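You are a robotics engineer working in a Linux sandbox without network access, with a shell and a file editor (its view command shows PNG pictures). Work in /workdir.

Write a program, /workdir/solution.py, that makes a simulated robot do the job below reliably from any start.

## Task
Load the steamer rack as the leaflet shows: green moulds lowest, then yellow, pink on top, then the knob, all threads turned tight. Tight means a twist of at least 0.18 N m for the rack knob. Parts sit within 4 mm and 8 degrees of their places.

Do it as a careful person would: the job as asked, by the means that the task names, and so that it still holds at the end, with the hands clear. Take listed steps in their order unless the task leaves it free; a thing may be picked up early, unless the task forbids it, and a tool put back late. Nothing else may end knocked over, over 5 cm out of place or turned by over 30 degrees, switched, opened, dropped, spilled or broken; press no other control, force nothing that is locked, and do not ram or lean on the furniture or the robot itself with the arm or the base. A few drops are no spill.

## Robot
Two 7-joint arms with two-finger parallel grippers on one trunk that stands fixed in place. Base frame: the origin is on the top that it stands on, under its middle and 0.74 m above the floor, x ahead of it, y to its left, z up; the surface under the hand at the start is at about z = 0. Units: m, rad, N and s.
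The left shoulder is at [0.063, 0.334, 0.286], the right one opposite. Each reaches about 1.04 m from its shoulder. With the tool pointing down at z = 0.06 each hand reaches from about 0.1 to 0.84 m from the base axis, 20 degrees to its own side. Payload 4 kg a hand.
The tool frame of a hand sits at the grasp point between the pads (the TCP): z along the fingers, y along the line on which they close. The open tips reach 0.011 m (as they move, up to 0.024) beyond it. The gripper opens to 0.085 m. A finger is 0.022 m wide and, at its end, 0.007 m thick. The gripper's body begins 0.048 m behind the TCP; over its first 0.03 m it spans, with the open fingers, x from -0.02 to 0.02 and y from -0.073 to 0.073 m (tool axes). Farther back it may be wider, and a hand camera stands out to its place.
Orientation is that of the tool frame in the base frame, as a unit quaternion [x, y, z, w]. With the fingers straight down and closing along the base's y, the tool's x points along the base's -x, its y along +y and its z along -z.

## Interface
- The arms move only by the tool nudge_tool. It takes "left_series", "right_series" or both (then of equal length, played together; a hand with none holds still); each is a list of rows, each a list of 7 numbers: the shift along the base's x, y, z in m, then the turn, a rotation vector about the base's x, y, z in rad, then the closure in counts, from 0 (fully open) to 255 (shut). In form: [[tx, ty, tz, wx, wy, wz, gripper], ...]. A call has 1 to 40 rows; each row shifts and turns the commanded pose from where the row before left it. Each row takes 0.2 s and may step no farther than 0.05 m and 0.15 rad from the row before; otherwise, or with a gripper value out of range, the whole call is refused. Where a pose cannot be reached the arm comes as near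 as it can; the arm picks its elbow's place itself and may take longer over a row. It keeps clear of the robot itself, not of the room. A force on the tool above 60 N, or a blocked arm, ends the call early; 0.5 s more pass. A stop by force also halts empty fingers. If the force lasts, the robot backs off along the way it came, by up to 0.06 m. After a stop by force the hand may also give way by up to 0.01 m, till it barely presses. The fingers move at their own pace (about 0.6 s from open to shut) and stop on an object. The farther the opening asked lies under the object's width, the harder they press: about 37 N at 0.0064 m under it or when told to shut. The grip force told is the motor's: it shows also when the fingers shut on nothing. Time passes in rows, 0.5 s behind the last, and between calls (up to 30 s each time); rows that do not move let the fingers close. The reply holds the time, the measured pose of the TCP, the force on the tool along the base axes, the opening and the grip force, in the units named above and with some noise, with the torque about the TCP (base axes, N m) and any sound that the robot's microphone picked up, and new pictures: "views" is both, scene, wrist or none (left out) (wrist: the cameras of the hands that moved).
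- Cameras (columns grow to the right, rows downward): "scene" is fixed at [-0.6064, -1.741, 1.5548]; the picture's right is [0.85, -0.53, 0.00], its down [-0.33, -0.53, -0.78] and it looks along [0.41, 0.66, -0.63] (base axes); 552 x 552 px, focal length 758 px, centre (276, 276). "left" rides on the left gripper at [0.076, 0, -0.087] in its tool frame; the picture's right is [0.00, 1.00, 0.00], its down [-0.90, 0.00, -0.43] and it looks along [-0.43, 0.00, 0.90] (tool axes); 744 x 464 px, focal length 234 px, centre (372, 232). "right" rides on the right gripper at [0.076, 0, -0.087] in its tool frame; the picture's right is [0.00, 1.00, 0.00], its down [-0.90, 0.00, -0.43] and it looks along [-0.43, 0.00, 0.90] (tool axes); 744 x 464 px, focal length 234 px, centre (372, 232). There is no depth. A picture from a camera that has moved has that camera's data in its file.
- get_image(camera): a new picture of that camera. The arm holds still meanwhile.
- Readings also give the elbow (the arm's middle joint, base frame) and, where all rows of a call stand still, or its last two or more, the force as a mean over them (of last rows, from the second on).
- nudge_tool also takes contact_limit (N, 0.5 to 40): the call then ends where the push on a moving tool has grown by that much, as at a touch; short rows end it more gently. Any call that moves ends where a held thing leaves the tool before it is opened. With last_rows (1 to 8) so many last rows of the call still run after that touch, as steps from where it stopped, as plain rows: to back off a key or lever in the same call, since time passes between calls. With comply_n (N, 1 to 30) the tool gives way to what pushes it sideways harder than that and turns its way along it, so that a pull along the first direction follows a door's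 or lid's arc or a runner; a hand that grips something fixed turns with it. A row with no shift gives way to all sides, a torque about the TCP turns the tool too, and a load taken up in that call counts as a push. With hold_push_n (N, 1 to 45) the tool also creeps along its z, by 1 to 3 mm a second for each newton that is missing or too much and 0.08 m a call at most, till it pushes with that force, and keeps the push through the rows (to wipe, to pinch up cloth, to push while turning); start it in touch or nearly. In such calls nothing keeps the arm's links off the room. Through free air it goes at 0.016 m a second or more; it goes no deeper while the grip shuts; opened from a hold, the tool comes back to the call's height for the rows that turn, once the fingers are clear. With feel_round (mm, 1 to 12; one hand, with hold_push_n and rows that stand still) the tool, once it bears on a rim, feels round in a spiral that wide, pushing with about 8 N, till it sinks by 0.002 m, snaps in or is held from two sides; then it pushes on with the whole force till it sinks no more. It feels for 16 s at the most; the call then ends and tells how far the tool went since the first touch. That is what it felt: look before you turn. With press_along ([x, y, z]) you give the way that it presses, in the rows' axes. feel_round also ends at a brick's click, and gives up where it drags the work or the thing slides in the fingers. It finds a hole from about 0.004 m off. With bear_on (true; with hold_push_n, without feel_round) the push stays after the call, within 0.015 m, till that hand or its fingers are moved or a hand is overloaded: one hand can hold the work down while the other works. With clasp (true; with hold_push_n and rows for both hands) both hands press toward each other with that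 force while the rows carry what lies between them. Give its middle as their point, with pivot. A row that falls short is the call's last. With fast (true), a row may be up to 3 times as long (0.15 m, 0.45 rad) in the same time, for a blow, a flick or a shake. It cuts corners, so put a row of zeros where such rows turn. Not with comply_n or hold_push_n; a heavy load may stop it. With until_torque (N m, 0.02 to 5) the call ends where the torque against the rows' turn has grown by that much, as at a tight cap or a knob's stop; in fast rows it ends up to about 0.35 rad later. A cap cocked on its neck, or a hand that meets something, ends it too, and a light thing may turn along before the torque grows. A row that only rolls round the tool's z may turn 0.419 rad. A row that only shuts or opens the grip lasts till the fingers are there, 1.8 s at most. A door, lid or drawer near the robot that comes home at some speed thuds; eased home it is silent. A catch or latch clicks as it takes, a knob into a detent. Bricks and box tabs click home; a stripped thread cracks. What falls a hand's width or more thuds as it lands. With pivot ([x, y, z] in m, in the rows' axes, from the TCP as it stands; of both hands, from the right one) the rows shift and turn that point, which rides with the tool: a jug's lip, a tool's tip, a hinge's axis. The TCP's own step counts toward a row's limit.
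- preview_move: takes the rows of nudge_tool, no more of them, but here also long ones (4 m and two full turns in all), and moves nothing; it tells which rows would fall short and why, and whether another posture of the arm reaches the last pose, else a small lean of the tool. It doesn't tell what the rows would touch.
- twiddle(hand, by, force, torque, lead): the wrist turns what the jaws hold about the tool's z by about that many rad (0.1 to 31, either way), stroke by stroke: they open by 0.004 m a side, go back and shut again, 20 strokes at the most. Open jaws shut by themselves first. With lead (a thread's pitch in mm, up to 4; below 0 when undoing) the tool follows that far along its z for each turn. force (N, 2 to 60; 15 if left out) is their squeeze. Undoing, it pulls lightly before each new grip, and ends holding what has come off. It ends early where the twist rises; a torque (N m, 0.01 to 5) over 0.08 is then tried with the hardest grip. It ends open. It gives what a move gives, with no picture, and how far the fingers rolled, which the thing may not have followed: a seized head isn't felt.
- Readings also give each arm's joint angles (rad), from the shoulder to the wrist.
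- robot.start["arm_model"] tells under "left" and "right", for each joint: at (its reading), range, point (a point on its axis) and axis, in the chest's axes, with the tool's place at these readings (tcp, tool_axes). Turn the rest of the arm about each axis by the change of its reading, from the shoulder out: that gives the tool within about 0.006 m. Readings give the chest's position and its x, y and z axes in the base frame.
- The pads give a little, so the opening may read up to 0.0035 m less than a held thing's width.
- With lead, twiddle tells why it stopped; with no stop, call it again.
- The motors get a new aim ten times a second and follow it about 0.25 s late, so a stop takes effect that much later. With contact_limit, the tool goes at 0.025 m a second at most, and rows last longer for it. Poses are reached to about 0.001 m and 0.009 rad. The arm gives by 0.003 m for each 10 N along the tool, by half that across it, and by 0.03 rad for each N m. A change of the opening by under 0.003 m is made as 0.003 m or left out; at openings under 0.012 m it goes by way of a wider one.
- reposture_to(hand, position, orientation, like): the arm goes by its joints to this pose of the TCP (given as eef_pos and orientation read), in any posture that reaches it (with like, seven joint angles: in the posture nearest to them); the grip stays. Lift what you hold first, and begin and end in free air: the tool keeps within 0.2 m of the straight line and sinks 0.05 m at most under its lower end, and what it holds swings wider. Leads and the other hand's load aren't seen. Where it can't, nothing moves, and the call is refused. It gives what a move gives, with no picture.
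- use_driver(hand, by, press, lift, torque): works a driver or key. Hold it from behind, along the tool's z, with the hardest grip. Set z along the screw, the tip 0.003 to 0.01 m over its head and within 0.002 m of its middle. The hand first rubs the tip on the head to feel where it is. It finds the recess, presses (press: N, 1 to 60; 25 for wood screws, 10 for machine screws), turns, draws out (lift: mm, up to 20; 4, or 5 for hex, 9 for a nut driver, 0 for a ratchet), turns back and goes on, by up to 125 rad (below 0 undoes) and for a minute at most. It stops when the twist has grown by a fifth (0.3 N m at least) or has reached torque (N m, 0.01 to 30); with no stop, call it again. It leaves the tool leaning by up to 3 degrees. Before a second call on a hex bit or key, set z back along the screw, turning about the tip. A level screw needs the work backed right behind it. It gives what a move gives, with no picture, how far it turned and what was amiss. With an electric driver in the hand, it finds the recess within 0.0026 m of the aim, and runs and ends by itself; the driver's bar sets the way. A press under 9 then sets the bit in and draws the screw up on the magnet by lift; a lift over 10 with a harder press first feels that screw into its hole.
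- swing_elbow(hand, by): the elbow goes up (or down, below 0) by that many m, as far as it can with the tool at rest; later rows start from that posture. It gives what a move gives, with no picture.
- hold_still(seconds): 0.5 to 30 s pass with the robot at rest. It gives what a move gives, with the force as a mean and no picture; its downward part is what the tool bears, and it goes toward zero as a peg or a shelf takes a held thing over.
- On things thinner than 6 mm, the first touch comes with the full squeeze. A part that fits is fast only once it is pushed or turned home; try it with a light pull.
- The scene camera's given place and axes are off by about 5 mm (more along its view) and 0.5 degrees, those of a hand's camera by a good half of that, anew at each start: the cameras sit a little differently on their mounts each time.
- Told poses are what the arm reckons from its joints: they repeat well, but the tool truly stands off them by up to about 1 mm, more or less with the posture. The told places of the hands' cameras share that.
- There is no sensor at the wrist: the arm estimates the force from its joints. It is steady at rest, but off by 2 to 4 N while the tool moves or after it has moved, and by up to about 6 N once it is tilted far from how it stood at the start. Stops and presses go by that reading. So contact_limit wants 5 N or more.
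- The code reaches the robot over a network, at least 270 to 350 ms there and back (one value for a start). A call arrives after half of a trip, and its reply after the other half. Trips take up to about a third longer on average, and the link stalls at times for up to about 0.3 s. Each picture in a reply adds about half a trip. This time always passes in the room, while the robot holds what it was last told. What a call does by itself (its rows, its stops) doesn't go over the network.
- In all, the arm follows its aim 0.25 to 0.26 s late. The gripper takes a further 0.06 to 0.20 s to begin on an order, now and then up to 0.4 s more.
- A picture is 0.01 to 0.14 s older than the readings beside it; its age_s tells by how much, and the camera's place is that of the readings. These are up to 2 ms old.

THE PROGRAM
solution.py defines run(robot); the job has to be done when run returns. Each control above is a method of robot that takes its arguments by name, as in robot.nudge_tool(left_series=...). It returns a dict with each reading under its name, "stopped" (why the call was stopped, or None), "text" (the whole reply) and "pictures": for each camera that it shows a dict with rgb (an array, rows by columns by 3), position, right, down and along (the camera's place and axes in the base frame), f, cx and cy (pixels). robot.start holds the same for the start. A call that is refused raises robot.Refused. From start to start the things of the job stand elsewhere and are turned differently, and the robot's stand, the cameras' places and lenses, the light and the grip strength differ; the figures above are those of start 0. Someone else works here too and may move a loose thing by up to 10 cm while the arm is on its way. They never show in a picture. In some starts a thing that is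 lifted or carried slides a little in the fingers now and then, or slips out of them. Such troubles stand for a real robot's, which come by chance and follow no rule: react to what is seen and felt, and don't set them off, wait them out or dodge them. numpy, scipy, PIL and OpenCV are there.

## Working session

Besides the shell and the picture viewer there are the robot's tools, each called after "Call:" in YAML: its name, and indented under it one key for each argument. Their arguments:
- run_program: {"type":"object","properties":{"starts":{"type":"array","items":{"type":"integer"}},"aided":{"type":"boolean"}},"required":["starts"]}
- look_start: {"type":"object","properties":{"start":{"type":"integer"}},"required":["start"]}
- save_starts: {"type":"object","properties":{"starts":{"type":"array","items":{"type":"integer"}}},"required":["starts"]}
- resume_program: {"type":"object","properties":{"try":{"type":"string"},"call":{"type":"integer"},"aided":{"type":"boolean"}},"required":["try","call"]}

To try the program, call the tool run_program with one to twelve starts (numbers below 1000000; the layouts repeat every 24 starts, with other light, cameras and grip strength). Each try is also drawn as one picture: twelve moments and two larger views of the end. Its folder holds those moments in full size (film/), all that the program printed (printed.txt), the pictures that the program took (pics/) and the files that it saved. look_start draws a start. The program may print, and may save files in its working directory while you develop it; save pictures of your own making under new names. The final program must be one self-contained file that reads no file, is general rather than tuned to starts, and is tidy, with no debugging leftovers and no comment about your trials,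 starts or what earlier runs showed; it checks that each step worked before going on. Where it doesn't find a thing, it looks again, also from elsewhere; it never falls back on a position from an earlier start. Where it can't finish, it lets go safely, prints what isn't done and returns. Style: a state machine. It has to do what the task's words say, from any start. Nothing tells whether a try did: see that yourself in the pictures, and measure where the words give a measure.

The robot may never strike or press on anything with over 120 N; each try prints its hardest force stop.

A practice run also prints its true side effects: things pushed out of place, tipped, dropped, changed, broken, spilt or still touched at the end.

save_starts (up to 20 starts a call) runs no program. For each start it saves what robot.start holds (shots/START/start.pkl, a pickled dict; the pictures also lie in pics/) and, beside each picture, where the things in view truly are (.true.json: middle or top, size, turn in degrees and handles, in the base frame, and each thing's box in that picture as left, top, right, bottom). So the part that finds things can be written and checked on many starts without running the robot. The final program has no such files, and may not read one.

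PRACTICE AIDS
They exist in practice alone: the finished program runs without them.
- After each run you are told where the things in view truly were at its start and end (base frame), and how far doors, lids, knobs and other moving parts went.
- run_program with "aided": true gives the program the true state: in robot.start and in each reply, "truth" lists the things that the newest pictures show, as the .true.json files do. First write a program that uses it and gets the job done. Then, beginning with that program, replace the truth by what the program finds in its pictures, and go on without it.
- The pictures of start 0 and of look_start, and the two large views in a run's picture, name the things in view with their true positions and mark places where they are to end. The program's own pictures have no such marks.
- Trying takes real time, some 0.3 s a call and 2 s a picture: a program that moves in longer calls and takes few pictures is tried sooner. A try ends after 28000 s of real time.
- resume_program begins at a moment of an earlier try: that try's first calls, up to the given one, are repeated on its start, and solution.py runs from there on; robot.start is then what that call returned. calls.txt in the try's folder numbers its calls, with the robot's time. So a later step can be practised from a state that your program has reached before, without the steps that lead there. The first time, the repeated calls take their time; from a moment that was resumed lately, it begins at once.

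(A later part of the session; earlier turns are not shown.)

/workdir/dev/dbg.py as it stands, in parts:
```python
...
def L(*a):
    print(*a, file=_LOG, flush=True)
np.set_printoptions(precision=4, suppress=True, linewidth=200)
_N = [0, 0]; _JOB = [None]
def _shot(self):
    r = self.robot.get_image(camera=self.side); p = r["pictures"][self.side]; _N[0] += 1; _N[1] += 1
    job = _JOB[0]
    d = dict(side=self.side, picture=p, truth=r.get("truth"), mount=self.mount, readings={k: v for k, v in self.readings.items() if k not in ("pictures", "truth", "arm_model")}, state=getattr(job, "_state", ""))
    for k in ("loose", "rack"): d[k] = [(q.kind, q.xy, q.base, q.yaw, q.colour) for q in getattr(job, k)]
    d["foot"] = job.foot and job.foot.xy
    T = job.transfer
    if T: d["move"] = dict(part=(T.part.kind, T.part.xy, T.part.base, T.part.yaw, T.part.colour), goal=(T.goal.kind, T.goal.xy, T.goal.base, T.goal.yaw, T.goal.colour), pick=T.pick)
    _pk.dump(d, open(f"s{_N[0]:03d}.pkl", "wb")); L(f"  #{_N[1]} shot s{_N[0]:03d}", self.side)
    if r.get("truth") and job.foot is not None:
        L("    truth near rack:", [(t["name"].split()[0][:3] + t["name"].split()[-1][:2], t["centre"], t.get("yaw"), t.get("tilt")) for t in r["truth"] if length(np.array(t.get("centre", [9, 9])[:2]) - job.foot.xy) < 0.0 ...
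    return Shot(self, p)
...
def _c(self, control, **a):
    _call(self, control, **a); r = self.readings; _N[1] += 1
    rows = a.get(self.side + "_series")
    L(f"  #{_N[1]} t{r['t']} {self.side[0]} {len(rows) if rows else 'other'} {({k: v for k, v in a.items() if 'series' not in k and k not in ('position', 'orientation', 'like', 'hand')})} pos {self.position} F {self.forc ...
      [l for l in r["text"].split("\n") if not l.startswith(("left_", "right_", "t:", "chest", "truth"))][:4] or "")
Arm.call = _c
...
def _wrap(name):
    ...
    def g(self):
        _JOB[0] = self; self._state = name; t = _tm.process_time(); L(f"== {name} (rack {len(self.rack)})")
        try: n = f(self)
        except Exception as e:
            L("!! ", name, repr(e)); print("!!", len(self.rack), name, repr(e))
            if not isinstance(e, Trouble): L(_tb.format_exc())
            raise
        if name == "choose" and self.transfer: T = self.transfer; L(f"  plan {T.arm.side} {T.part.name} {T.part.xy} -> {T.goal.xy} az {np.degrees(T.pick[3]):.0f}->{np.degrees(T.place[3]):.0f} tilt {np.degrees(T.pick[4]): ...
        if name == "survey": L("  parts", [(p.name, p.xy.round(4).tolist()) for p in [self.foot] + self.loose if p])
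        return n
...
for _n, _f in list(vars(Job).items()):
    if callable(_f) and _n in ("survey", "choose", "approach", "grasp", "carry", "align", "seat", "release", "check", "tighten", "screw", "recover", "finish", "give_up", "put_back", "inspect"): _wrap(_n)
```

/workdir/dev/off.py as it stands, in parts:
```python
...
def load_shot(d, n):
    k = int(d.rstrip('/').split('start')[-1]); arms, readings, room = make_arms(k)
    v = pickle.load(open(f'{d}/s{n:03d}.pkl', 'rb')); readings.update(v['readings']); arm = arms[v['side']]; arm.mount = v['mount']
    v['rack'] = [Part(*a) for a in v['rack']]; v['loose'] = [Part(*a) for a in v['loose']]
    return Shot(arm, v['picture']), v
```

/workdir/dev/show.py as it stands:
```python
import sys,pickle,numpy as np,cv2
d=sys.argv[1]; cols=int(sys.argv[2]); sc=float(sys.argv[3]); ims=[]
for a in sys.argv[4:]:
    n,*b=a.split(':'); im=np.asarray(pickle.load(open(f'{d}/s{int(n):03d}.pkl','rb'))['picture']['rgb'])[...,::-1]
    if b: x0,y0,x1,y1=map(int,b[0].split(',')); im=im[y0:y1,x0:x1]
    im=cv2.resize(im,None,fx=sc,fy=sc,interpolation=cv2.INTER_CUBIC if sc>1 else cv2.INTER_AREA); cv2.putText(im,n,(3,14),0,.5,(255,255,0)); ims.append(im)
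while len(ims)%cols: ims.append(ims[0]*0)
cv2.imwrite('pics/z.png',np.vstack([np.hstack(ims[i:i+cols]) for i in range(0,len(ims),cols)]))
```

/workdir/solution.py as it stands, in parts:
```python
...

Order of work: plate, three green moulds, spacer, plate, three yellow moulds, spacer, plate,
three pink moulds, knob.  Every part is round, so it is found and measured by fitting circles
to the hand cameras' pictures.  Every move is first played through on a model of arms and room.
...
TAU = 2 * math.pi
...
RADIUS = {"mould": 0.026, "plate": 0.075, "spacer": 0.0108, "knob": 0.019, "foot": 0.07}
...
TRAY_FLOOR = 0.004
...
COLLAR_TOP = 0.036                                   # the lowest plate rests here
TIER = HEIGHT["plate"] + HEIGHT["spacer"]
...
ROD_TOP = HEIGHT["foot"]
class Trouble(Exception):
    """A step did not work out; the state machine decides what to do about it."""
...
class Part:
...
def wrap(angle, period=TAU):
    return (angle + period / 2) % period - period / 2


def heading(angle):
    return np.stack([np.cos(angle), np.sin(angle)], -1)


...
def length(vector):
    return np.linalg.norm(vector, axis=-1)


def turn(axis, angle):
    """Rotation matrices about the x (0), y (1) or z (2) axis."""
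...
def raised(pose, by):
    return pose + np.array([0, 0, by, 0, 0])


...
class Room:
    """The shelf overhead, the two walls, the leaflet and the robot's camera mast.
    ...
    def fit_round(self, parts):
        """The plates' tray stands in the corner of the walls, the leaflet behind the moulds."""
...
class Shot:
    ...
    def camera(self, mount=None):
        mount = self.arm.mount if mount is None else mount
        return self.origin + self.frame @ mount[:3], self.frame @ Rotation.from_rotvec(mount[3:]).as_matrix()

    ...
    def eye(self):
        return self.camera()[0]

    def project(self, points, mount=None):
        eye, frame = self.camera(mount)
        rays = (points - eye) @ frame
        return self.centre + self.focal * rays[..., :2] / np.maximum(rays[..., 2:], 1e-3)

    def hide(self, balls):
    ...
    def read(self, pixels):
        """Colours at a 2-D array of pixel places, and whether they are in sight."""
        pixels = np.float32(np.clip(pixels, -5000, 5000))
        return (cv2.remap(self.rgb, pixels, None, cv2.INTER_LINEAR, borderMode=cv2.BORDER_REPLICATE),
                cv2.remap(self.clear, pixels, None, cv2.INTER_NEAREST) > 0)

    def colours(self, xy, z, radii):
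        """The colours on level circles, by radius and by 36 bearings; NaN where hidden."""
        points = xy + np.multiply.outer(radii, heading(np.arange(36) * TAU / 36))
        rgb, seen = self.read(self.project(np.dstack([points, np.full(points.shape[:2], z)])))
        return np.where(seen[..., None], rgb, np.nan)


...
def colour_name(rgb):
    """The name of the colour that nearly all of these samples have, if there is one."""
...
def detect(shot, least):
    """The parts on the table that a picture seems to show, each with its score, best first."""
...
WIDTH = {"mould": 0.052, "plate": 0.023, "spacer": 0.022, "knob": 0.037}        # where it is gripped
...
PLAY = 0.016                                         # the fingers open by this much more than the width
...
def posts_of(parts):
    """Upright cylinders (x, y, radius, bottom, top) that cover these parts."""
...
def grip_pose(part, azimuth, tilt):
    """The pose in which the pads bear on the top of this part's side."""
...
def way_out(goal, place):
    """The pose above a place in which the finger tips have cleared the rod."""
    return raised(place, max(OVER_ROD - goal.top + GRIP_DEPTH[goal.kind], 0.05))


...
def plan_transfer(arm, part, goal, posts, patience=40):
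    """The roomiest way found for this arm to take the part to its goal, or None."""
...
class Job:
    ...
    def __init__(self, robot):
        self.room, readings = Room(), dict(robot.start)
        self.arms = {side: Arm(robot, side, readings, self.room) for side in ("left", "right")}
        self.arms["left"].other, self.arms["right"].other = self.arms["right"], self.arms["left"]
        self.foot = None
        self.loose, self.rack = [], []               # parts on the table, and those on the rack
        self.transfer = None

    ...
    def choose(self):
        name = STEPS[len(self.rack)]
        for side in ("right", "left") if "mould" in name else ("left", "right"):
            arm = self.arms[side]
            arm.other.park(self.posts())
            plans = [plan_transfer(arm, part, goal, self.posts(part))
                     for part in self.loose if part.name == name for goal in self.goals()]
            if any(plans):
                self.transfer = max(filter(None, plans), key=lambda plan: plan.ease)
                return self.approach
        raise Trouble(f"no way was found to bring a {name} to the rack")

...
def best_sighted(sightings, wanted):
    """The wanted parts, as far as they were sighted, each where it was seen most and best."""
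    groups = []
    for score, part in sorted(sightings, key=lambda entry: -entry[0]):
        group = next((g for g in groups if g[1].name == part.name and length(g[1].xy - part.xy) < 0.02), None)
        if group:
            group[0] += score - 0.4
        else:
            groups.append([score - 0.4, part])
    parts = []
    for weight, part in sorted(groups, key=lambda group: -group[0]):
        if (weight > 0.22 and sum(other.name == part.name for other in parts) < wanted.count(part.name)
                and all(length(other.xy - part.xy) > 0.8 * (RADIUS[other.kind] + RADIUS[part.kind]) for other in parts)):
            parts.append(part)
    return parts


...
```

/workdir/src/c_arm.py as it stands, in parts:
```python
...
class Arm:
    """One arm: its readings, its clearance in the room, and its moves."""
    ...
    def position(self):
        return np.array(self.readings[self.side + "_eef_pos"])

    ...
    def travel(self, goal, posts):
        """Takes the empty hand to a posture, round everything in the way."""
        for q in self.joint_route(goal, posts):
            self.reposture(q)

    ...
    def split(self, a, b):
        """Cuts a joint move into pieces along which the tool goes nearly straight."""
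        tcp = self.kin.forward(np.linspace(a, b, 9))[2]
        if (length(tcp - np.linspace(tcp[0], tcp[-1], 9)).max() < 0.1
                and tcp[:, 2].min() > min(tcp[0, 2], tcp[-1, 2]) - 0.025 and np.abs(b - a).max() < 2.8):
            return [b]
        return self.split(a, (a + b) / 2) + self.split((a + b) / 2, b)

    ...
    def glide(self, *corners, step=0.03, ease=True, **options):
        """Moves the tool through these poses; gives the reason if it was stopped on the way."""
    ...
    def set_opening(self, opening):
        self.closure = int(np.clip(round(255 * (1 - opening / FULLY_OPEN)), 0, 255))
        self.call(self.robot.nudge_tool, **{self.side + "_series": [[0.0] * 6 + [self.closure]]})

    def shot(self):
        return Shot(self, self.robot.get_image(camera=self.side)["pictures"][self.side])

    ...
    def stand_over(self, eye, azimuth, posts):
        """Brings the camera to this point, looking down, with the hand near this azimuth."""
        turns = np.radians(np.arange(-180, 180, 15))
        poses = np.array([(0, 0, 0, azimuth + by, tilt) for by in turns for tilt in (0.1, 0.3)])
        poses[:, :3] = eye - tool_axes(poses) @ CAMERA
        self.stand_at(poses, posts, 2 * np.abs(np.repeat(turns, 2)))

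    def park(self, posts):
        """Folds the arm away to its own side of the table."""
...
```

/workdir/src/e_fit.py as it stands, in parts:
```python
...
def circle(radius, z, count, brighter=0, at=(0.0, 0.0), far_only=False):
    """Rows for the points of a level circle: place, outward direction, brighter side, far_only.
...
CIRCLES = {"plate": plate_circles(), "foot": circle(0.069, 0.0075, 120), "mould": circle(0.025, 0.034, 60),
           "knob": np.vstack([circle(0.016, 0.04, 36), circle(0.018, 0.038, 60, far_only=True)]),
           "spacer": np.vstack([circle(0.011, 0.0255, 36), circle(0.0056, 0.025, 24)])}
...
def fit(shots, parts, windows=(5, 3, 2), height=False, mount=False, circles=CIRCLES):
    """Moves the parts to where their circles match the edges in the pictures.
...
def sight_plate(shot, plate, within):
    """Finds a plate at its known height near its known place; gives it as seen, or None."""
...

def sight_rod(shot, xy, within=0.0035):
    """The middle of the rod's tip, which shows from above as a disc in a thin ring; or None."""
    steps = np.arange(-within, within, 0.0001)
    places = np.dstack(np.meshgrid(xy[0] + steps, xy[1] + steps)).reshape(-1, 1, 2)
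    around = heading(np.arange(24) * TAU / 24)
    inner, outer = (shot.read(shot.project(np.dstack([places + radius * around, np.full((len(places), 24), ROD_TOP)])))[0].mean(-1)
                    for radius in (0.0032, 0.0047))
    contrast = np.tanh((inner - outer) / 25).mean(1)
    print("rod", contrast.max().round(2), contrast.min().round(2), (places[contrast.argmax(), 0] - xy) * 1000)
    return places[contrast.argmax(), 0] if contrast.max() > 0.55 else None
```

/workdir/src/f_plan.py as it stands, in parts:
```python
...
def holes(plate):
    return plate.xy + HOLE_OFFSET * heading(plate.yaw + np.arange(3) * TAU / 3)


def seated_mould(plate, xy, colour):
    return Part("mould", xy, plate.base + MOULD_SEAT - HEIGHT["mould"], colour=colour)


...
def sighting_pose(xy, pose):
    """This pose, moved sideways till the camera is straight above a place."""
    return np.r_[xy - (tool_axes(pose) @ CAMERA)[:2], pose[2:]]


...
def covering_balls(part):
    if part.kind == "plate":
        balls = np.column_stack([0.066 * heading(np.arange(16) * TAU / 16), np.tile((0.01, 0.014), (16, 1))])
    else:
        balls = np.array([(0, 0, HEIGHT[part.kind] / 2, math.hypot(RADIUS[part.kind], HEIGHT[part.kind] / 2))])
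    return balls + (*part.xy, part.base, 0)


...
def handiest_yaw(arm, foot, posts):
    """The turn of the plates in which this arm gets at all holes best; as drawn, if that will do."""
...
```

```bash
cd /workdir; export OMP_NUM_THREADS=1; python3 - <<'E'
import re
p='src/e_fit.py'; s=open(p).read()
a=s.index('def sight_rod')
s=s[:a]+'''def sight_rod(shot, xy, within=0.0035):
    """The middle of the rod's tip, which shows from above as a disc in a thin dark ring; or None."""
    steps = np.arange(-within, within, 0.0001)
    places = np.dstack(np.meshgrid(xy[0] + steps, xy[1] + steps, ROD_TOP)).reshape(-1, 1, 3)
    around = np.column_stack([heading(np.arange(24) * TAU / 24), np.zeros(24)])
    disc, ring, outside = (shot.read(shot.project(places + radius * around))[0].mean(-1)
                           for radius in (0.003, 0.0044, 0.0057))
    contrast = (np.tanh((disc - ring) / 15) + 0.3 * np.tanh((outside - ring) / 15)).mean(1)
    return places[contrast.argmax(), 0, :2] if contrast.max() > 0.85 else None


'''
open(p,'w').write(s)
E
cat > src/g_job.py <<'E'
# -------------------------------------------------------------------------------------- the job

STEPS = (["plate"] + ["green mould"] * 3 + ["spacer", "plate"] + ["yellow mould"] * 3
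         + ["spacer", "plate"] + ["pink mould"] * 3 + ["knob"])
SURVEY_VIEWS = (("right", (0.33, -0.04, 0.36), 0), ("right", (0.3, -0.16, 0.36), -90), ("right", (0.3, -0.45, 0.36), 180),
                ("left", (0.38, 0.22, 0.33), 0), ("left", (0.32, -0.05, 0.36), 90), ("left", (0.33, 0.25, 0.36), 180))
MORE_VIEWS = (("right", (0.1, -0.6, 0.36), 90), ("right", (-0.12, -0.17, 0.36), -60), ("right", (-0.18, -0.4, 0.36), 0),
              ("left", (0.2, 0.2, 0.36), -90), ("left", (0.45, 0.3, 0.33), -90), ("right", (0.42, -0.2, 0.36), 90))
ANYWHERE = [(0.3, 0, 1.0, 0, ROD_TOP + 0.005)]      # a post for a rod that has not been seen yet
STRAYING = 0.14                                      # how far a part is taken to get by itself
TOUCH = 8                                            # N; ends a move that meets something
SQUEEZE = {"mould": 0.004, "plate": 0.012, "spacer": 0.012, "knob": 0.012}     # opening asked under the width
PITCH, TIGHT = 1.5, 0.25                             # mm and N m, for the knob
MOST_SETBACKS = 25


def best_sighted(sightings, wanted):
    """The wanted parts, as far as they were sighted, each where it was seen most and best."""
    groups = []
    for score, part in sorted(sightings, key=lambda entry: -entry[0]):
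        group = next((g for g in groups if g[1].name == part.name and length(g[1].xy - part.xy) < 0.02), None)
        if group:
            group[0] += score - 0.4
        else:
            groups.append([score - 0.4, part])
    parts = []
    for weight, part in sorted(groups, key=lambda group: -group[0]):
        if (weight > 0.22 and sum(other.name == part.name for other in parts) < wanted.count(part.name)
                and not any(overlap(part, other) for other in parts)):
            parts.append(part)
    return parts


def overlap(part, other):
    return length(part.xy - other.xy) < 0.8 * (RADIUS[part.kind] + RADIUS[other.kind])


def same(part, other):
    return part.name == other.name and length(part.xy - other.xy) < 0.01


class Job:
    """The state machine: each state does its work and gives the next state, or None at the end."""

    def __init__(self, robot):
        self.robot, self.room, readings = robot, Room(), dict(robot.start)
        self.arms = {side: Arm(robot, side, readings, self.room) for side in ("left", "right")}
        self.arms["left"].other, self.arms["right"].other = self.arms["right"], self.arms["left"]
        self.foot = None
        self.loose, self.rack = [], []               # parts on the table, and those on the rack
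        self.vacant = []                             # parts as they stood before they were taken
        self.transfer = None
        self.hold = None                             # the held part's underside, in the tool frame
        self.views_taken = Counter()
        self.setbacks = 0

    def run(self):
        state = self.survey
        while state:
            try:
                state = state()
            except Trouble as trouble:
                print(f"{state.__name__}: {trouble}")
                self.setbacks += 1
                state = self.recover if self.setbacks <= MOST_SETBACKS else self.give_up

    # -- what is known of the table

    def posts(self, without=None):
        if self.foot is None:
            return ANYWHERE
        return posts_of([part for part in (self.foot, *self.rack, *self.loose) if part is not without])

    def missing(self):
        return list(Counter(STEPS[len(self.rack):]) - Counter(part.name for part in self.loose))

    @property
    def top_plate(self):
        return next((part for part in self.rack[::-1] if part.kind == "plate"), None)

    def look_from(self, side, eye, azimuth):
        arm = self.arms[side]
        self.views_taken[side, eye, azimuth] += 1
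        arm.other.park(self.posts())
        arm.stand_over(np.array(eye), math.radians(azimuth), self.posts())
        return arm.shot()

    def notice(self, shot):
        """Takes note of parts that a picture shows in a new place; tells whether there are any."""
        for part in self.rack:
            shot.hide(covering_balls(part))
        known = self.loose + ([] if self.rack else [self.foot])
        found = detect(shot, 0.5)
        unseen = [part for part in known if not any(same(part, seen) for _, seen in found)]
        changed = False
        for score, seen in found:
            if (score < 0.6 or any(overlap(part, seen) and (part not in unseen or same(part, seen)) for part in known)
                    or fit([shot], [seen])[0] < 0.5):
                continue
            former = [part for part in unseen if part.name == seen.name and length(part.xy - seen.xy) < STRAYING]
            seen.views = [shot]
            if seen.name in self.missing():
                self.loose.append(seen)
            elif former:
                part = min(former, key=lambda part: length(part.xy - shot.eye[:2]))
                part.xy, part.yaw, part.views = seen.xy, seen.yaw, seen.views
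                unseen.remove(part)
            else:
                continue
            changed = True
        return changed

    def sight_rack(self, shot, within):
        """Measures the uppermost plate, which turns freely on the rod; tells whether it was seen."""
        plate = self.top_plate
        seen = sight_plate(shot, plate, within)
        if seen is None:
            return False
        shift, spin = seen.xy - plate.xy, turn(2, seen.yaw - plate.yaw)[:2, :2]
        tier = self.rack.index(plate)
        for part in self.rack[tier + 1:]:
            part.xy = seen.xy + spin @ (part.xy - plate.xy)
        if length(seen.xy - self.foot.xy) > 0.003:
            for part in (self.foot, *self.rack[:tier]):
                part.xy = part.xy + shift
        plate.xy, plate.yaw = seen.xy, seen.yaw
        return True

    # -- states: finding the parts

    def survey(self):
        """Looks over the whole table, and finds from that how the cameras truly sit on the hands."""
        sightings = []
        for arm in self.arms.values():
            arm.overview = []
        for count, view in enumerate(SURVEY_VIEWS + MORE_VIEWS, 1):
            shot = self.look_from(*view)
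            shot.arm.overview.append(shot)
            sightings += detect(shot, 0.5)
            parts = best_sighted(sightings, STEPS + ["foot"])
            if count >= len(SURVEY_VIEWS) and len(parts) > len(STEPS):
                break
        if not {"foot", "plate", "mould"} <= {part.kind for part in parts}:
            raise Trouble("the rack's foot and the trays were not all found")
        for side in ("right", "left"):
            views = self.arms[side].overview
            marks = [part for part in parts if part.kind in ("plate", "foot") or (part.kind, side) == ("mould", "right")]
            fit(views, marks, (8, 5, 3, 2), mount=True)
            for part in parts:
                part.views = part.views + views
                if part.kind in ("spacer", "knob"):
                    fit(views, [part], (6, 3, 2))
        self.foot = next(part for part in parts if part.kind == "foot")
        self.loose = [part for part in parts if part is not self.foot]
        self.room.fit_round(parts)
        return self.search if self.missing() else self.choose

    def search(self):
        """Looks again, view by view, till the rack and all that it still needs have been seen."""
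        near = self.transfer.arm.position[:2] if self.transfer else self.foot.xy
        rack_seen = not self.rack
        for view in sorted(SURVEY_VIEWS + MORE_VIEWS, key=lambda v: 0.15 * self.views_taken[v] + length(v[1][:2] - near)):
            shot = self.look_from(*view)
            rack_seen = rack_seen or self.sight_rack(shot, STRAYING)
            self.notice(shot)
            if rack_seen and not self.missing():
                return self.choose
        print("not found:", ", ".join(self.missing()) or "the rack")
        return self.give_up

    # -- states: planning

    def goals(self):
        """The places on the rack that the next part may go to."""
        name, xy, plate = STEPS[len(self.rack)], self.foot.xy, self.top_plate
        if name == "plate" and plate:
            return [Part(name, xy, plate.base + TIER, plate.yaw)]
        if name == "plate":
            return [Part(name, xy, COLLAR_TOP, handiest_yaw(self.arms["right"], self.foot, self.posts()))]
        if name in ("spacer", "knob"):
            return [Part(name, xy, plate.top)]
        return [seated_mould(plate, hole, name.split()[0]) for hole in holes(plate)
                if not any(part.name == name and length(part.xy - hole) < 0.02 for part in self.rack)]

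    def direct(self, arms, parts, goals, patience, without=None):
        """The first of these arms and parts for which there is a way to a goal, by its best way."""
        for arm in arms:
            for part in parts:
                plans = [plan_transfer(arm, part, goal, self.posts(without or part), patience) for goal in goals]
                if any(plans):
                    return max(filter(None, plans), key=lambda plan: plan.merit)
        return None

    def relay(self, arms, parts, goals):
        """A transfer to a place that has become free, and from which there is a way to a goal."""
        for part in parts:
            stops = [replace(part, xy=spot.xy, base=spot.base, views=[]) for spot in self.vacant
                     if RADIUS[spot.kind] >= RADIUS[part.kind]]
            stops = [stop for stop in stops if all(length(stop.xy - other.xy) > RADIUS[stop.kind] + RADIUS[other.kind] + 0.005
                                                   for other in (self.foot, *self.loose))]
            for stop in sorted(stops, key=lambda stop: length(stop.xy - (0.33, -0.2 if part.kind == "mould" else 0.1)))[:4]:
                plan = self.direct(arms, [stop], goals, 15, without=part) and self.direct(arms, [part], [stop], 25)
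                if plan:
                    return plan
        return None

    def choose(self):
        """Picks the next part, the arm for it and its way."""
        name = STEPS[len(self.rack)]
        arms = [self.arms[side] for side in (("right", "left") if "mould" in name else ("left", "right"))]
        first = arms[0].kin.shoulder[:2] if "mould" in name else self.foot.xy
        parts = sorted((part for part in self.loose if part.name == name), key=lambda part: length(part.xy - first))
        arms[1].park(self.posts())
        goals = self.goals()
        plan = self.direct(arms[:1], parts, goals, 15)
        if plan is None:
            arms[0].park(self.posts())
            plan = (self.direct(arms[1:], parts, goals, 15) or self.relay(arms, parts, goals)
                    or self.direct(arms, parts, goals, 100))
        if plan is None:
            raise Trouble(f"no way was found to bring a {name} to the rack")
        self.transfer = plan
        return self.approach

    # -- states: one transfer

    def approach(self):
        """Brings the camera over the part and measures it."""
        move = self.transfer
        arm, part = move.arm, move.part
        arm.set_opening(WIDTH[part.kind] + PLAY)
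        arm.travel(move.posture, self.posts())
        shot = arm.shot()
        if self.notice(shot):
            return self.choose
        seen = replace(part)
        if fit([shot], [seen], (9, 5, 3, 2))[0] < 0.45 or not same(part, seen):
            self.loose.remove(part)
            raise Trouble(f"the {part.name} is not where it was")
        fit([shot] + [view for view in part.views if view.arm is arm], [seen], (3, 2), height=True)
        seen.base = np.clip(seen.base, 0, TRAY_FLOOR)
        fit([shot], [seen], (3, 2))
        part.xy, part.base, part.yaw = seen.xy, seen.base, seen.yaw
        move.pick = grip_pose(part, *move.pick[3:])
        return self.grasp

    def grasp(self):
        move = self.transfer
        arm, part = move.arm, move.part
        self.loose.remove(part)
        arm.move(raised(move.pick, arm.pose[2] - move.pick[2]), raised(move.pick, 0.025))
        if arm.glide(move.pick, contact_limit=TOUCH):
            raise Trouble(f"the fingers met something on their way down to the {part.name}")
        arm.set_opening(WIDTH[part.kind] - SQUEEZE[part.kind])
        self.hold = (np.r_[part.xy, part.base] - arm.position) @ arm.axes
        self.vacant.append(part)
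        self.check_grip()
        return self.carry

    def check_grip(self):
        arm, part = self.transfer.arm, self.transfer.part
        if not arm.holds(WIDTH[part.kind]):
            raise Trouble(f"the {part.name} is not in the fingers")

    def held(self):
        """The part in the fingers, as it stands now."""
        move = self.transfer
        place = move.arm.position + move.arm.axes @ self.hold
        return replace(move.part, xy=place[:2], base=place[2], yaw=move.part.yaw + wrap(move.arm.pose[3] - move.pick[3]))

    def pose_for(self, base):
        """The pose that brings the held part to this height over its goal."""
        move, held = self.transfer, self.held()
        return move.arm.pose + np.r_[move.goal.xy - held.xy, base - held.base, 0, 0]

    def carry(self):
        move = self.transfer
        move.arm.move(raised(move.pick, 0.01), step=0.006)
        move.arm.move(*move.carry)
        self.check_grip()
        return self.align

    def align(self):
        """Measures the part in the fingers, and its goal, with the same camera."""
        move = self.transfer
        arm, goal, held = move.arm, move.goal, self.held()
        hover = arm.pose
        if goal.kind == "knob" and goal.racked:
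            arm.move(sighting_pose(goal.xy, hover))
            held = self.held()
        shot = arm.shot()
        if fit([shot], [held], (9, 5, 3, 2), height=held.kind == "plate")[0] > 0.3 and held.kind != "knob":
            self.hold = (np.r_[held.xy, held.base] - arm.position) @ arm.axes
        if goal.racked and goal.kind == "mould":
            shot.hide(covering_balls(held))
            if not self.sight_rack(shot, 0.006):
                raise Trouble("the rack is not where it was")
            goal.xy = min(holes(self.top_plate), key=lambda hole: length(hole - goal.xy))
        elif goal.racked:
            rod = sight_rod(shot, self.foot.xy)
            if rod is None:
                raise Trouble("the rod is not where it was")
            goal.xy = self.foot.xy = rod
        arm.move(self.pose_for(held.base))
        return self.seat

    def seat(self):
        """Lowers the part by feel, over the rod or into its hole."""
        move = self.transfer
        arm, goal = move.arm, move.goal
        threaded = goal.racked and goal.kind != "mould"
        stopped = threaded and arm.glide(self.pose_for(ROD_TOP + 0.006), contact_limit=TOUCH)
        stopped = stopped or arm.glide(self.pose_for(goal.base - 0.001), contact_limit=TOUCH)
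        self.check_grip()
        move.place = arm.pose
        if goal.kind == "knob" and goal.racked:
            return self.screw
        if self.held().base > goal.base + 0.009:
            raise Trouble(f"the {goal.name} did not go down to its place: {stopped}")
        return self.release

    def release(self):
        move = self.transfer
        move.arm.set_opening(WIDTH[move.part.kind] + PLAY)
        self.hold = None
        (self.rack if move.goal.racked else self.loose).append(move.goal)
        move.arm.move(way_out(move.goal, move.place))
        return self.check if move.goal.racked else self.choose

    def check(self):
        """Looks whether the part stays in its place on the rack."""
        arm, goal = self.transfer.arm, self.transfer.goal
        shot = arm.shot()
        seated = self.sight_rack(shot, 0.006)
        if goal.kind == "mould":
            seated = seated and colour_name(shot.colours(goal.xy, goal.top, (0.005, 0.011, 0.017))) == goal.colour
        if not seated:
            self.rack.remove(goal)
            raise Trouble(f"the {goal.name} is not seen in its place")
        return self.choose

    def screw(self):
        return self.finish

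    def finish(self):
        return None

    # -- states: after a setback

    def recover(self):
        """Sets down what is still held where it came from, and gets the hand clear."""
        move = self.transfer
        if move:
            arm = move.arm
            if self.hold is not None and arm.holds(WIDTH[move.part.kind]):
                self.put_back()
            self.hold = None
            arm.set_opening(WIDTH[move.part.kind] + PLAY)
            arm.rise(self.posts())
        return self.search if self.foot else self.survey

    def put_back(self):
        move = self.transfer
        arm, part = move.arm, move.part
        way = move.carry[length(move.carry[:, :2] - arm.pose[:2]).argmin()::-1]
        arm.move(raised(arm.pose, max(way[0, 2] - arm.pose[2], 0)), *way)
        move.goal = part
        arm.move(self.pose_for(self.held().base))
        arm.glide(self.pose_for(part.base - 0.001), contact_limit=TOUCH)
        self.loose.append(part)

    def give_up(self):
        print("Not done:", ", ".join(STEPS[len(self.rack):]))
        return None


def run(robot):
    Job(robot).run()
E
python3 - <<'E'
p='/workdir/src/c_arm.py'; s=open(p).read()
s=s.replace('''    def shot(self):
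''','''    def holds(self, width):
        return self.readings[self.side + "_finger_force"] > 6 and abs(self.opening - width) < 0.008

    def rise(self, posts):
        """Lifts the hand straight up, clear of the parts round it."""
        pose = self.pose
        top = max([Room.CLUTTER] + [top for x, y, radius, _, top in posts if length(pose[:2] - (x, y)) < radius + 0.08])
        if pose[2] < top + 0.04:
            self.glide(raised(pose, top + 0.04 - pose[2]), contact_limit=15)

    def shot(self):
''')
open(p,'w').write(s)
p='/workdir/dev/dbg.py'; s=open(p).read()
s=s.replace('T.ease','T.merit').replace('("left_", "right_", "t:", "chest", "truth")','("left_", "right_", "t:", "chest", "truth", "left joints allow", "right joints allow")')
s=s.replace('"put_back", "inspect")','"put_back", "inspect", "search")')
s=s.replace('if name == "choose" and self.transfer','if name == "choose" and n == self.approach')
s=s.replace('''            L("!! ", name, repr(e)); print("!!", len(self.rack), name, repr(e))''','''            L("!! ", name, repr(e))''')
s=s.replace('''    if r.get("truth") and job.foot is not None:
''','''    if r.get("truth"):
        for t in r["truth"]:
            if t["name"].split()[-1] in RADIUS and t["centre"][2] < 0.03 or t["name"].endswith("foot"):
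                if not any(n == t["name"] and length(np.array(c[:2]) - t["centre"][:2]) < 0.004 for n, c in _SEEN):
                    if job.foot is not None: L("    TRUTH NEW PLACE", t["name"], t["centre"], t.get("yaw"), t.get("tilt"))
                    _SEEN.append((t["name"], t["centre"]))
    if r.get("truth") and job.foot is not None:
''').replace('_N = [0, 0];','_N = [0, 0]; _SEEN = [];')
s+='''
_sr = sight_rod
def sight_rod(shot, xy, *a):
    r = _sr(shot, xy, *a); L("  rod", r, None if r is None else ((r - xy) * 1000).round(1)); return r
_nt = Job.notice
def _notice(self, shot):
    c = _nt(self, shot)
    if c: L("  NOTICED", [(p.name, p.xy.round(3).tolist()) for p in [self.foot] + self.loose])
    return c
Job.notice = _notice
'''
open(p,'w').write(s)
E
cat > dev/e6.py <<'E'
def _goals(self): return [Part("knob", self.foot.xy, 0.146)]
def _screw(self):
    arm = self.transfer.arm
    L("held", self.held())
    arm.shot()
    for k in range(3):
        r = self.robot.twiddle(hand=arm.side, by=6.28, lead=PITCH, torque=TIGHT); arm.readings.update(r); _N[1] += 1
        L("#", _N[1], r["text"]); arm.shot()
    return None
def run(robot):
    global STEPS
    job = Job(robot); job.survey()
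    STEPS = ["knob"]; Job.goals = _goals; Job.screw = _screw
    state = job.choose
    while state: state = state()
E
cat src/*.py dev/dbg.py dev/e6.py > solution.py; python3 -c "import solution"; rm -f log.txt
```

```text
(no output)
```

Call:
run_program:
  starts: [7]
  aided: true

```text
start 7: the program crashed; ended at 67 s after 24 calls; force stops 0; side effects: none; picture: runs/010_start7/film.png
truly, at the start (base frame, m): steamer rack foot middle [0.404, 0.001, 0.081], turned -52.0 degrees; steamer plate middle [0.308, 0.367, 0.014], turned -90.0 degrees; green cake mould middle [0.358, -0.24, 0.021], turned -90.0 degrees; green cake mould middle [0.28, -0.162, 0.021], turned -90.0 degrees; green cake mould middle [0.452, -0.311, 0.021], turned 166.0 degrees; rack spacer middle [0.358, 0.537, 0.013], turned -117.0 degrees; steamer plate middle [0.308, 0.203, 0.014], turned -90.0 degrees; yellow cake mould middle [0.28, -0.318, 0.021], turned -90.0 degrees; yellow cake mould middle [0.358, -0.162, 0.021], turned -90.0 degrees; yellow cake mould middle [0.436, -0.24, 0.021], turned -90.0 degrees; rack spacer middle [0.504, 0.497, 0.013], turned -67.0 degrees; steamer plate middle [0.449, 0.285, 0.014], turned -90.0 degrees; pink cake mould middle [0.272, -0.235, 0.021], turned -7.0 degrees; pink cake mould middle [0.358, -0.318, 0.021], turned -90.0 degrees; pink cake mould middle [0.459, -0.154, 0.021], turned -38.0 degrees; rack knob middle [0.463, 0.165, 0.024], turned -90.0 degrees
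truly, at the end (base frame, m): steamer rack foot middle [0.404, 0.001, 0.081], turned -52.0 degrees; steamer plate middle [0.308, 0.367, 0.014], turned -90.0 degrees; green cake mould middle [0.358, -0.24, 0.021], turned -90.0 degrees; green cake mould middle [0.28, -0.162, 0.021], turned -90.0 degrees; green cake mould middle [0.452, -0.311, 0.021], turned 166.0 degrees; rack spacer middle [0.358, 0.537, 0.013], turned -117.0 degrees; steamer plate middle [0.308, 0.203, 0.014], turned -90.0 degrees; yellow cake mould middle [0.28, -0.318, 0.021], turned -90.0 degrees; yellow cake mould middle [0.358, -0.162, 0.021], turned -90.0 degrees; yellow cake mould middle [0.436, -0.24, 0.021], turned -90.0 degrees; rack spacer middle [0.504, 0.497, 0.013], turned -67.0 degrees; steamer plate middle [0.449, 0.285, 0.014], turned -90.0 degrees; pink cake mould middle [0.272, -0.235, 0.021], turned -7.0 degrees; pink cake mould middle [0.358, -0.318, 0.021], turned -90.0 degrees; pink cake mould middle [0.459, -0.154, 0.021], turned -38.0 degrees; rack knob middle [0.463, 0.165, 0.024], turned -90.0 degrees
Traceback (most recent call last):
  File "solution.py", line 1447, in run
    while state: state = state()
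                         ~~~~~^^
  File "solution.py", line 1411, in g
    try: n = f(self)
             ~^^^^^^
  File "solution.py", line 1226, in approach
    raise Trouble(f"the {part.name} is not where it was")
<run_path>.Trouble: the knob is not where it was
```

```bash
cd /workdir; cut -c1-220 runs/010_start7/log.txt | grep -v "other {}" | tail -22; rm -f pics/z.png; python3 dev/show.py runs/010_start7 1 1.6 7
```

```text
  #9 shot s002 right
  #11 shot s003 right
  #14 shot s004 left
  #17 shot s005 left
  #19 shot s006 left
  fit 13 parts match [0.94 0.84 0.85 0.9  0.81 0.86 0.77 0.95 0.92 0.86 0.78 0.54 0.81] mount [ 3.1 -0.4 -1.7 -2.6  3.6  4.3]
  fit spacer n3 -> [0.3521 0.539 ] base 0.0020 yaw 0.0 d [0. 0. 0.] match [0.]
  fit knob n3 -> [0.4638 0.1678] base 0.0020 yaw 0.0 d [0.4 5.1 0. ] match [0.76]
  fit spacer n3 -> [0.4996 0.4989] base 0.0020 yaw 0.0 d [0. 0. 0.] match [0.]
  fit 4 parts match [0.94 0.94 0.94 0.84] mount [ 1.1  0.1  4.8 -3.3  0.1  4.3]
  fit spacer n3 -> [0.3559 0.5359] base 0.0020 yaw -0.0 d [ 3.7 -3.1  0. ] match [0.45]
  fit knob n3 -> [0.4631 0.1655] base 0.0020 yaw 0.0 d [-0.7 -2.3  0. ] match [0.56]
  fit spacer n3 -> [0.5023 0.4964] base 0.0020 yaw 0.0 d [ 2.7 -2.5  0. ] match [0.93]
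  parts [('foot', [0.4043, 0.0015]), ('plate', [0.3075, 0.2037]), ('green mould', [0.3578, -0.2394]), ('green mould', [0.2797, -0.1611]), ('plate', [0.4485, 0.2859]), ('yellow mould', [0.3577, -0.1611]), ('pink mould', [
== choose (rack 0)
  plan left knob [0.4631 0.1655] -> [0.4043 0.0015] az -165->-180 tilt 0 ease 0.40 cpu 0.3
== approach (rack 0)
  #20 t54.7 l 1 {} pos [0.2631 0.25   0.2655] F [-1.3 -0.2  0.1] M [-0.04, -0.33, -0.07] open 0.0533 grip 0.1 stop None 
  #24 shot s007 left
    truth near rack: [('stefo', [0.404, 0.001, 0.081], -52.0, 0)]
  fit knob n1 -> [0.4638 0.1662] base 0.0020 yaw 0.0 d [0.7 0.7 0. ] match [0.45]
!!  approach Trouble('the knob is not where it was')
```

View /workdir/pics/z.png

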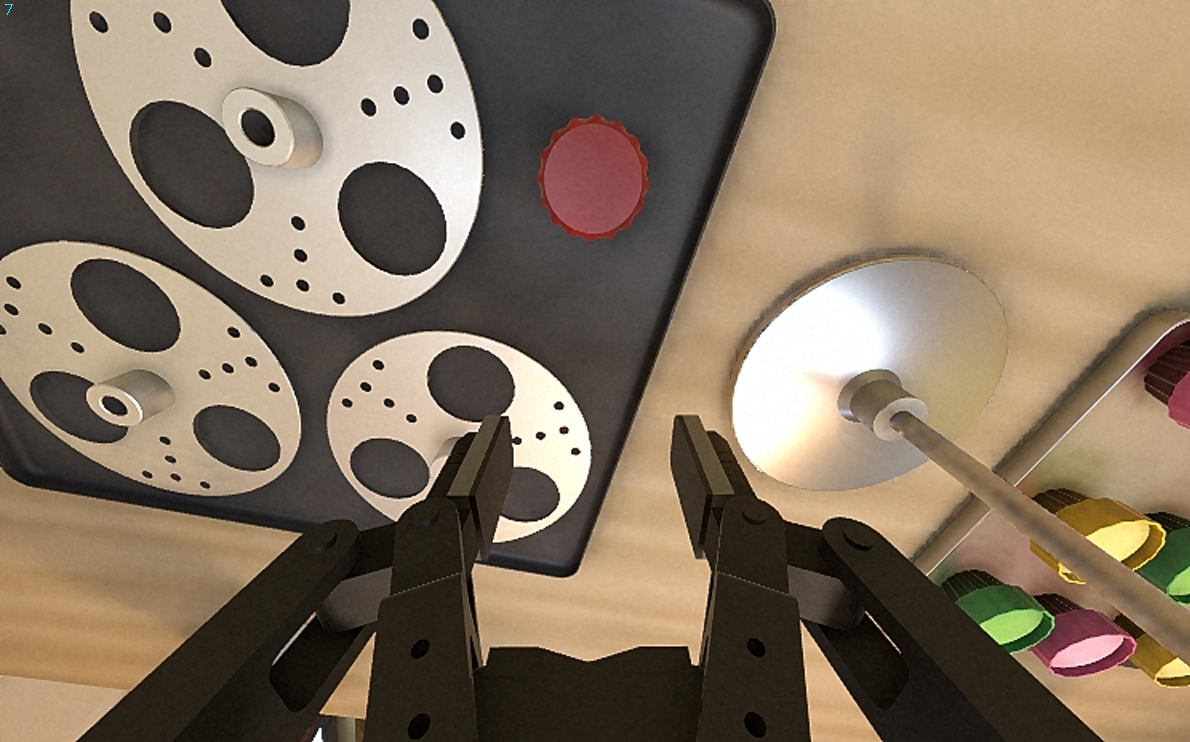

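```bash
cd /workdir; export OMP_NUM_THREADS=1; cat > dev/t_knob.py <<'E'
exec(open('/workdir/dev/off.py').read())
shot,v=load_shot('runs/010_start7',7)
print(shot.eye,[t for t in v['truth'] if 'knob' in t['name']])
for r,z in ((.016,.04),(.0165,.04),(.0155,.04)):
    k=Part('knob',np.array([.4635,.1657]),.004); m=fit([shot],[k],(5,3,2),height=True,circles={'knob':circle(r,z,48)}); print(r,k.xy*1000,k.base*1000,m)
R=np.arange(.013,.021,.0003); c=shot.colours(k.xy,.044,R)
for r,row in zip(R,c): print(round(r*1000,1),np.nanmean(row,0).round(),np.nanstd(row,0).round())
steps=np.arange(-.025,.025,.0001); g=np.dstack(np.meshgrid(k.xy[0]+steps,k.xy[1]+steps,.044))
cv2.imwrite('pics/z.png',np.clip(shot.read(shot.project(g))[0][...,::-1]*1.5,0,255))
E
rm -f pics/z.png; python3 dev/t_knob.py
```

```text
[0.461 0.165 0.182] [{'name': 'rack knob', 'centre': [0.463, 0.165, 0.024], 'size': [0.038, 0.038, 0.04], 'yaw': -90.0, 'tilt': 0, 'foot_top_z': [0.004, 0.044]}]
0.016 [463.054 166.239] 5.012309323213708 [0.979]
0.0165 [463.115 166.278] 0.7341895685976196 [0.979]
0.0155 [462.983 166.208] 9.353950555047184 [0.917]
13.0 [125.  66.  69.] [4. 6. 7.]
13.3 [125.  66.  69.] [5. 6. 7.]
13.6 [125.  66.  69.] [5. 6. 7.]
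13.9 [125.  66.  69.] [5. 6. 7.]
14.2 [125.  66.  69.] [5. 6. 7.]
14.5 [126.  66.  69.] [5. 6. 7.]
14.8 [126.  66.  69.] [5. 6. 7.]
15.1 [127.  67.  69.] [6. 6. 7.]
15.4 [127.  66.  68.] [6. 6. 7.]
15.7 [126.  63.  64.] [6. 5. 6.]
16.0 [119.  55.  54.] [6. 3. 4.]
16.3 [110.  45.  42.] [6. 2. 3.]
16.6 [105.  39.  34.] [8. 3. 3.]
16.9 [103.  39.  33.] [8. 5. 5.]
17.2 [101.  42.  35.] [8. 6. 6.]
17.5 [97. 45. 38.] [9. 6. 7.]
17.8 [90. 46. 41.] [11.  5.  6.]
18.1 [80. 47. 43.] [12.  4.  6.]
18.4 [71. 47. 45.] [12.  5.  6.]
18.7 [63. 48. 47.] [10.  6.  7.]
19.0 [58. 49. 49.] [8. 6. 7.]
19.3 [55. 51. 51.] [7. 6. 6.]
19.6 [54. 51. 52.] [7. 6. 6.]
19.9 [54. 52. 53.] [6. 6. 6.]
20.2 [54. 53. 54.] [6. 6. 6.]
20.5 [55. 53. 54.] [6. 6. 6.]
20.8 [55. 53. 54.] [6. 6. 6.][ WARN:0@0.609] global loadsave.cpp:1063 imwrite_ Unsupported depth image for selected encoder is fallbacked to CV_8U.
```

View /workdir/pics/z.png

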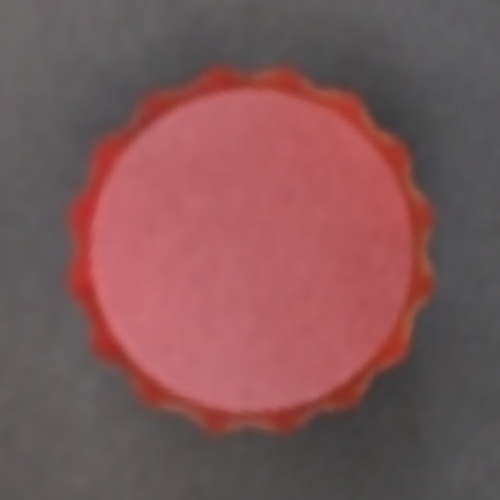

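```bash
cd /workdir; export OMP_NUM_THREADS=1; cat > dev/t_knob.py <<'E'
exec(open('/workdir/dev/off.py').read())
shot,v=load_shot('runs/010_start7',7)
opts={'both':CIRCLES['knob'],'outer':circle(.018,.038,72),'disc':circle(.0161,.04,48),'both2':np.vstack([circle(.0161,.04,54),circle(.018,.038,54,far_only=True)]),'both3':np.vstack([circle(.0161,.04,72,-1),circle(.018,.038,36,far_only=True)])}
for name,c in opts.items():
  for w in ((9,5,3),(9,5,3,2)):
    out=[]
    for d in ((0,0),(.003,0),(-.002,.003),(0,-.004)):
        k=Part('knob',np.array([.463,.166])+d,.004); m=fit([shot],[k],w,circles={'knob':c}); out.append(f"{(k.xy*1000).round(1)} {m[0]:.2f}")
    print(name,w,*out)
E
python3 dev/t_knob.py
```

```text
both (9, 5, 3) [463.3 166.2] 0.65 [463.4 166.2] 0.60 [463.3 166.2] 0.62 [463.4 166.1] 0.62
both (9, 5, 3, 2) [463.2 166.3] 0.67 [463.2 166.2] 0.69 [463.1 166.2] 0.67 [463.2 166.2] 0.62
outer (9, 5, 3) [464.3 165.8] 0.54 [464.6 166. ] 0.51 [463.7 166.9] 0.39 [463.7 165. ] 0.50
outer (9, 5, 3, 2) [464.6 165.7] 0.44 [464.9 166. ] 0.43 [463.7 166.8] 0.35 [463.9 164.8] 0.43
disc (9, 5, 3) [463.1 166.2] 0.96 [463.1 166.2] 1.00 [463.1 166.2] 0.96 [463.1 166.2] 0.98
disc (9, 5, 3, 2) [463.1 166.3] 0.94 [463.1 166.3] 0.96 [463.1 166.3] 0.94 [463.1 166.3] 0.94
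both2 (9, 5, 3) [463.2 166.2] 0.65 [463.3 166.2] 0.68 [463.2 166.2] 0.67 [463.3 166.1] 0.68
both2 (9, 5, 3, 2) [463.1 166.3] 0.79 [463.1 166.2] 0.77 [463.1 166.3] 0.81 [463.1 166.2] 0.79
both3 (9, 5, 3) [463.1 166.2] 0.81 [463.1 166.2] 0.82 [463.1 166.3] 0.81 [463.1 166.2] 0.82
both3 (9, 5, 3, 2) [463.1 166.3] 0.88 [463.1 166.3] 0.86 [463.1 166.2] 0.87 [463.1 166.3] 0.87
```

```bash
cd /workdir; export OMP_NUM_THREADS=1; python3 - <<'E'
p='src/e_fit.py'; s=open(p).read()
s=s.replace('np.vstack([circle(0.016, 0.04, 36), circle(0.018, 0.038, 60, far_only=True)])','np.vstack([circle(0.0161, 0.04, 60), circle(0.018, 0.038, 48, far_only=True)])')
open(p,'w').write(s)
p='src/g_job.py'; s=open(p).read()
s=s.replace('if fit([shot], [seen], (9, 5, 3, 2))[0] < 0.45 or not same(part, seen):','if fit([shot], [seen], (9, 5, 3, 2), height=True)[0] < 0.4 or not same(part, seen):')
open(p,'w').write(s)
E
cat src/*.py dev/dbg.py dev/e6.py > solution.py; python3 -c "import solution"; rm -f log.txt
```

```text
(no output)
```

Call:
run_program:
  starts: [7]
  aided: true

```text
start 7: the program ran to its end; ended at 171 s after 40 calls; force stops 0; side effects: none; picture: runs/011_start7/film.png
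truly, at the start (base frame, m): steamer rack foot middle [0.404, 0.001, 0.081], turned -52.0 degrees; steamer plate middle [0.308, 0.367, 0.014], turned -90.0 degrees; green cake mould middle [0.358, -0.24, 0.021], turned -90.0 degrees; green cake mould middle [0.28, -0.162, 0.021], turned -90.0 degrees; green cake mould middle [0.452, -0.311, 0.021], turned 166.0 degrees; rack spacer middle [0.358, 0.537, 0.013], turned -117.0 degrees; steamer plate middle [0.308, 0.203, 0.014], turned -90.0 degrees; yellow cake mould middle [0.28, -0.318, 0.021], turned -90.0 degrees; yellow cake mould middle [0.358, -0.162, 0.021], turned -90.0 degrees; yellow cake mould middle [0.436, -0.24, 0.021], turned -90.0 degrees; rack spacer middle [0.504, 0.497, 0.013], turned -67.0 degrees; steamer plate middle [0.449, 0.285, 0.014], turned -90.0 degrees; pink cake mould middle [0.272, -0.235, 0.021], turned -7.0 degrees; pink cake mould middle [0.358, -0.318, 0.021], turned -90.0 degrees; pink cake mould middle [0.459, -0.154, 0.021], turned -38.0 degrees; rack knob middle [0.463, 0.165, 0.024], turned -90.0 degrees
truly, at the end (base frame, m): steamer rack foot middle [0.455, -0.009, 0.081], turned -52.0 degrees; steamer plate middle [0.308, 0.367, 0.014], turned -90.0 degrees; green cake mould middle [0.358, -0.24, 0.021], turned -90.0 degrees; green cake mould middle [0.28, -0.162, 0.021], turned -90.0 degrees; green cake mould middle [0.452, -0.311, 0.021], turned 166.0 degrees; rack spacer middle [0.358, 0.537, 0.013], turned -117.0 degrees; steamer plate middle [0.308, 0.203, 0.014], turned -90.0 degrees; yellow cake mould middle [0.28, -0.318, 0.021], turned -90.0 degrees; yellow cake mould middle [0.358, -0.162, 0.021], turned -90.0 degrees; yellow cake mould middle [0.436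, -0.24, 0.021], turned -90.0 degrees; rack spacer middle [0.504, 0.497, 0.013], turned -67.0 degrees; steamer plate middle [0.449, 0.285, 0.014], turned -90.0 degrees; pink cake mould middle [0.272, -0.235, 0.021], turned -7.0 degrees; pink cake mould middle [0.358, -0.318, 0.021], turned -90.0 degrees; pink cake mould middle [0.459, -0.154, 0.021], turned -38.0 degrees; rack knob middle [0.455, -0.009, 0.17], turned -105.0 degrees
```

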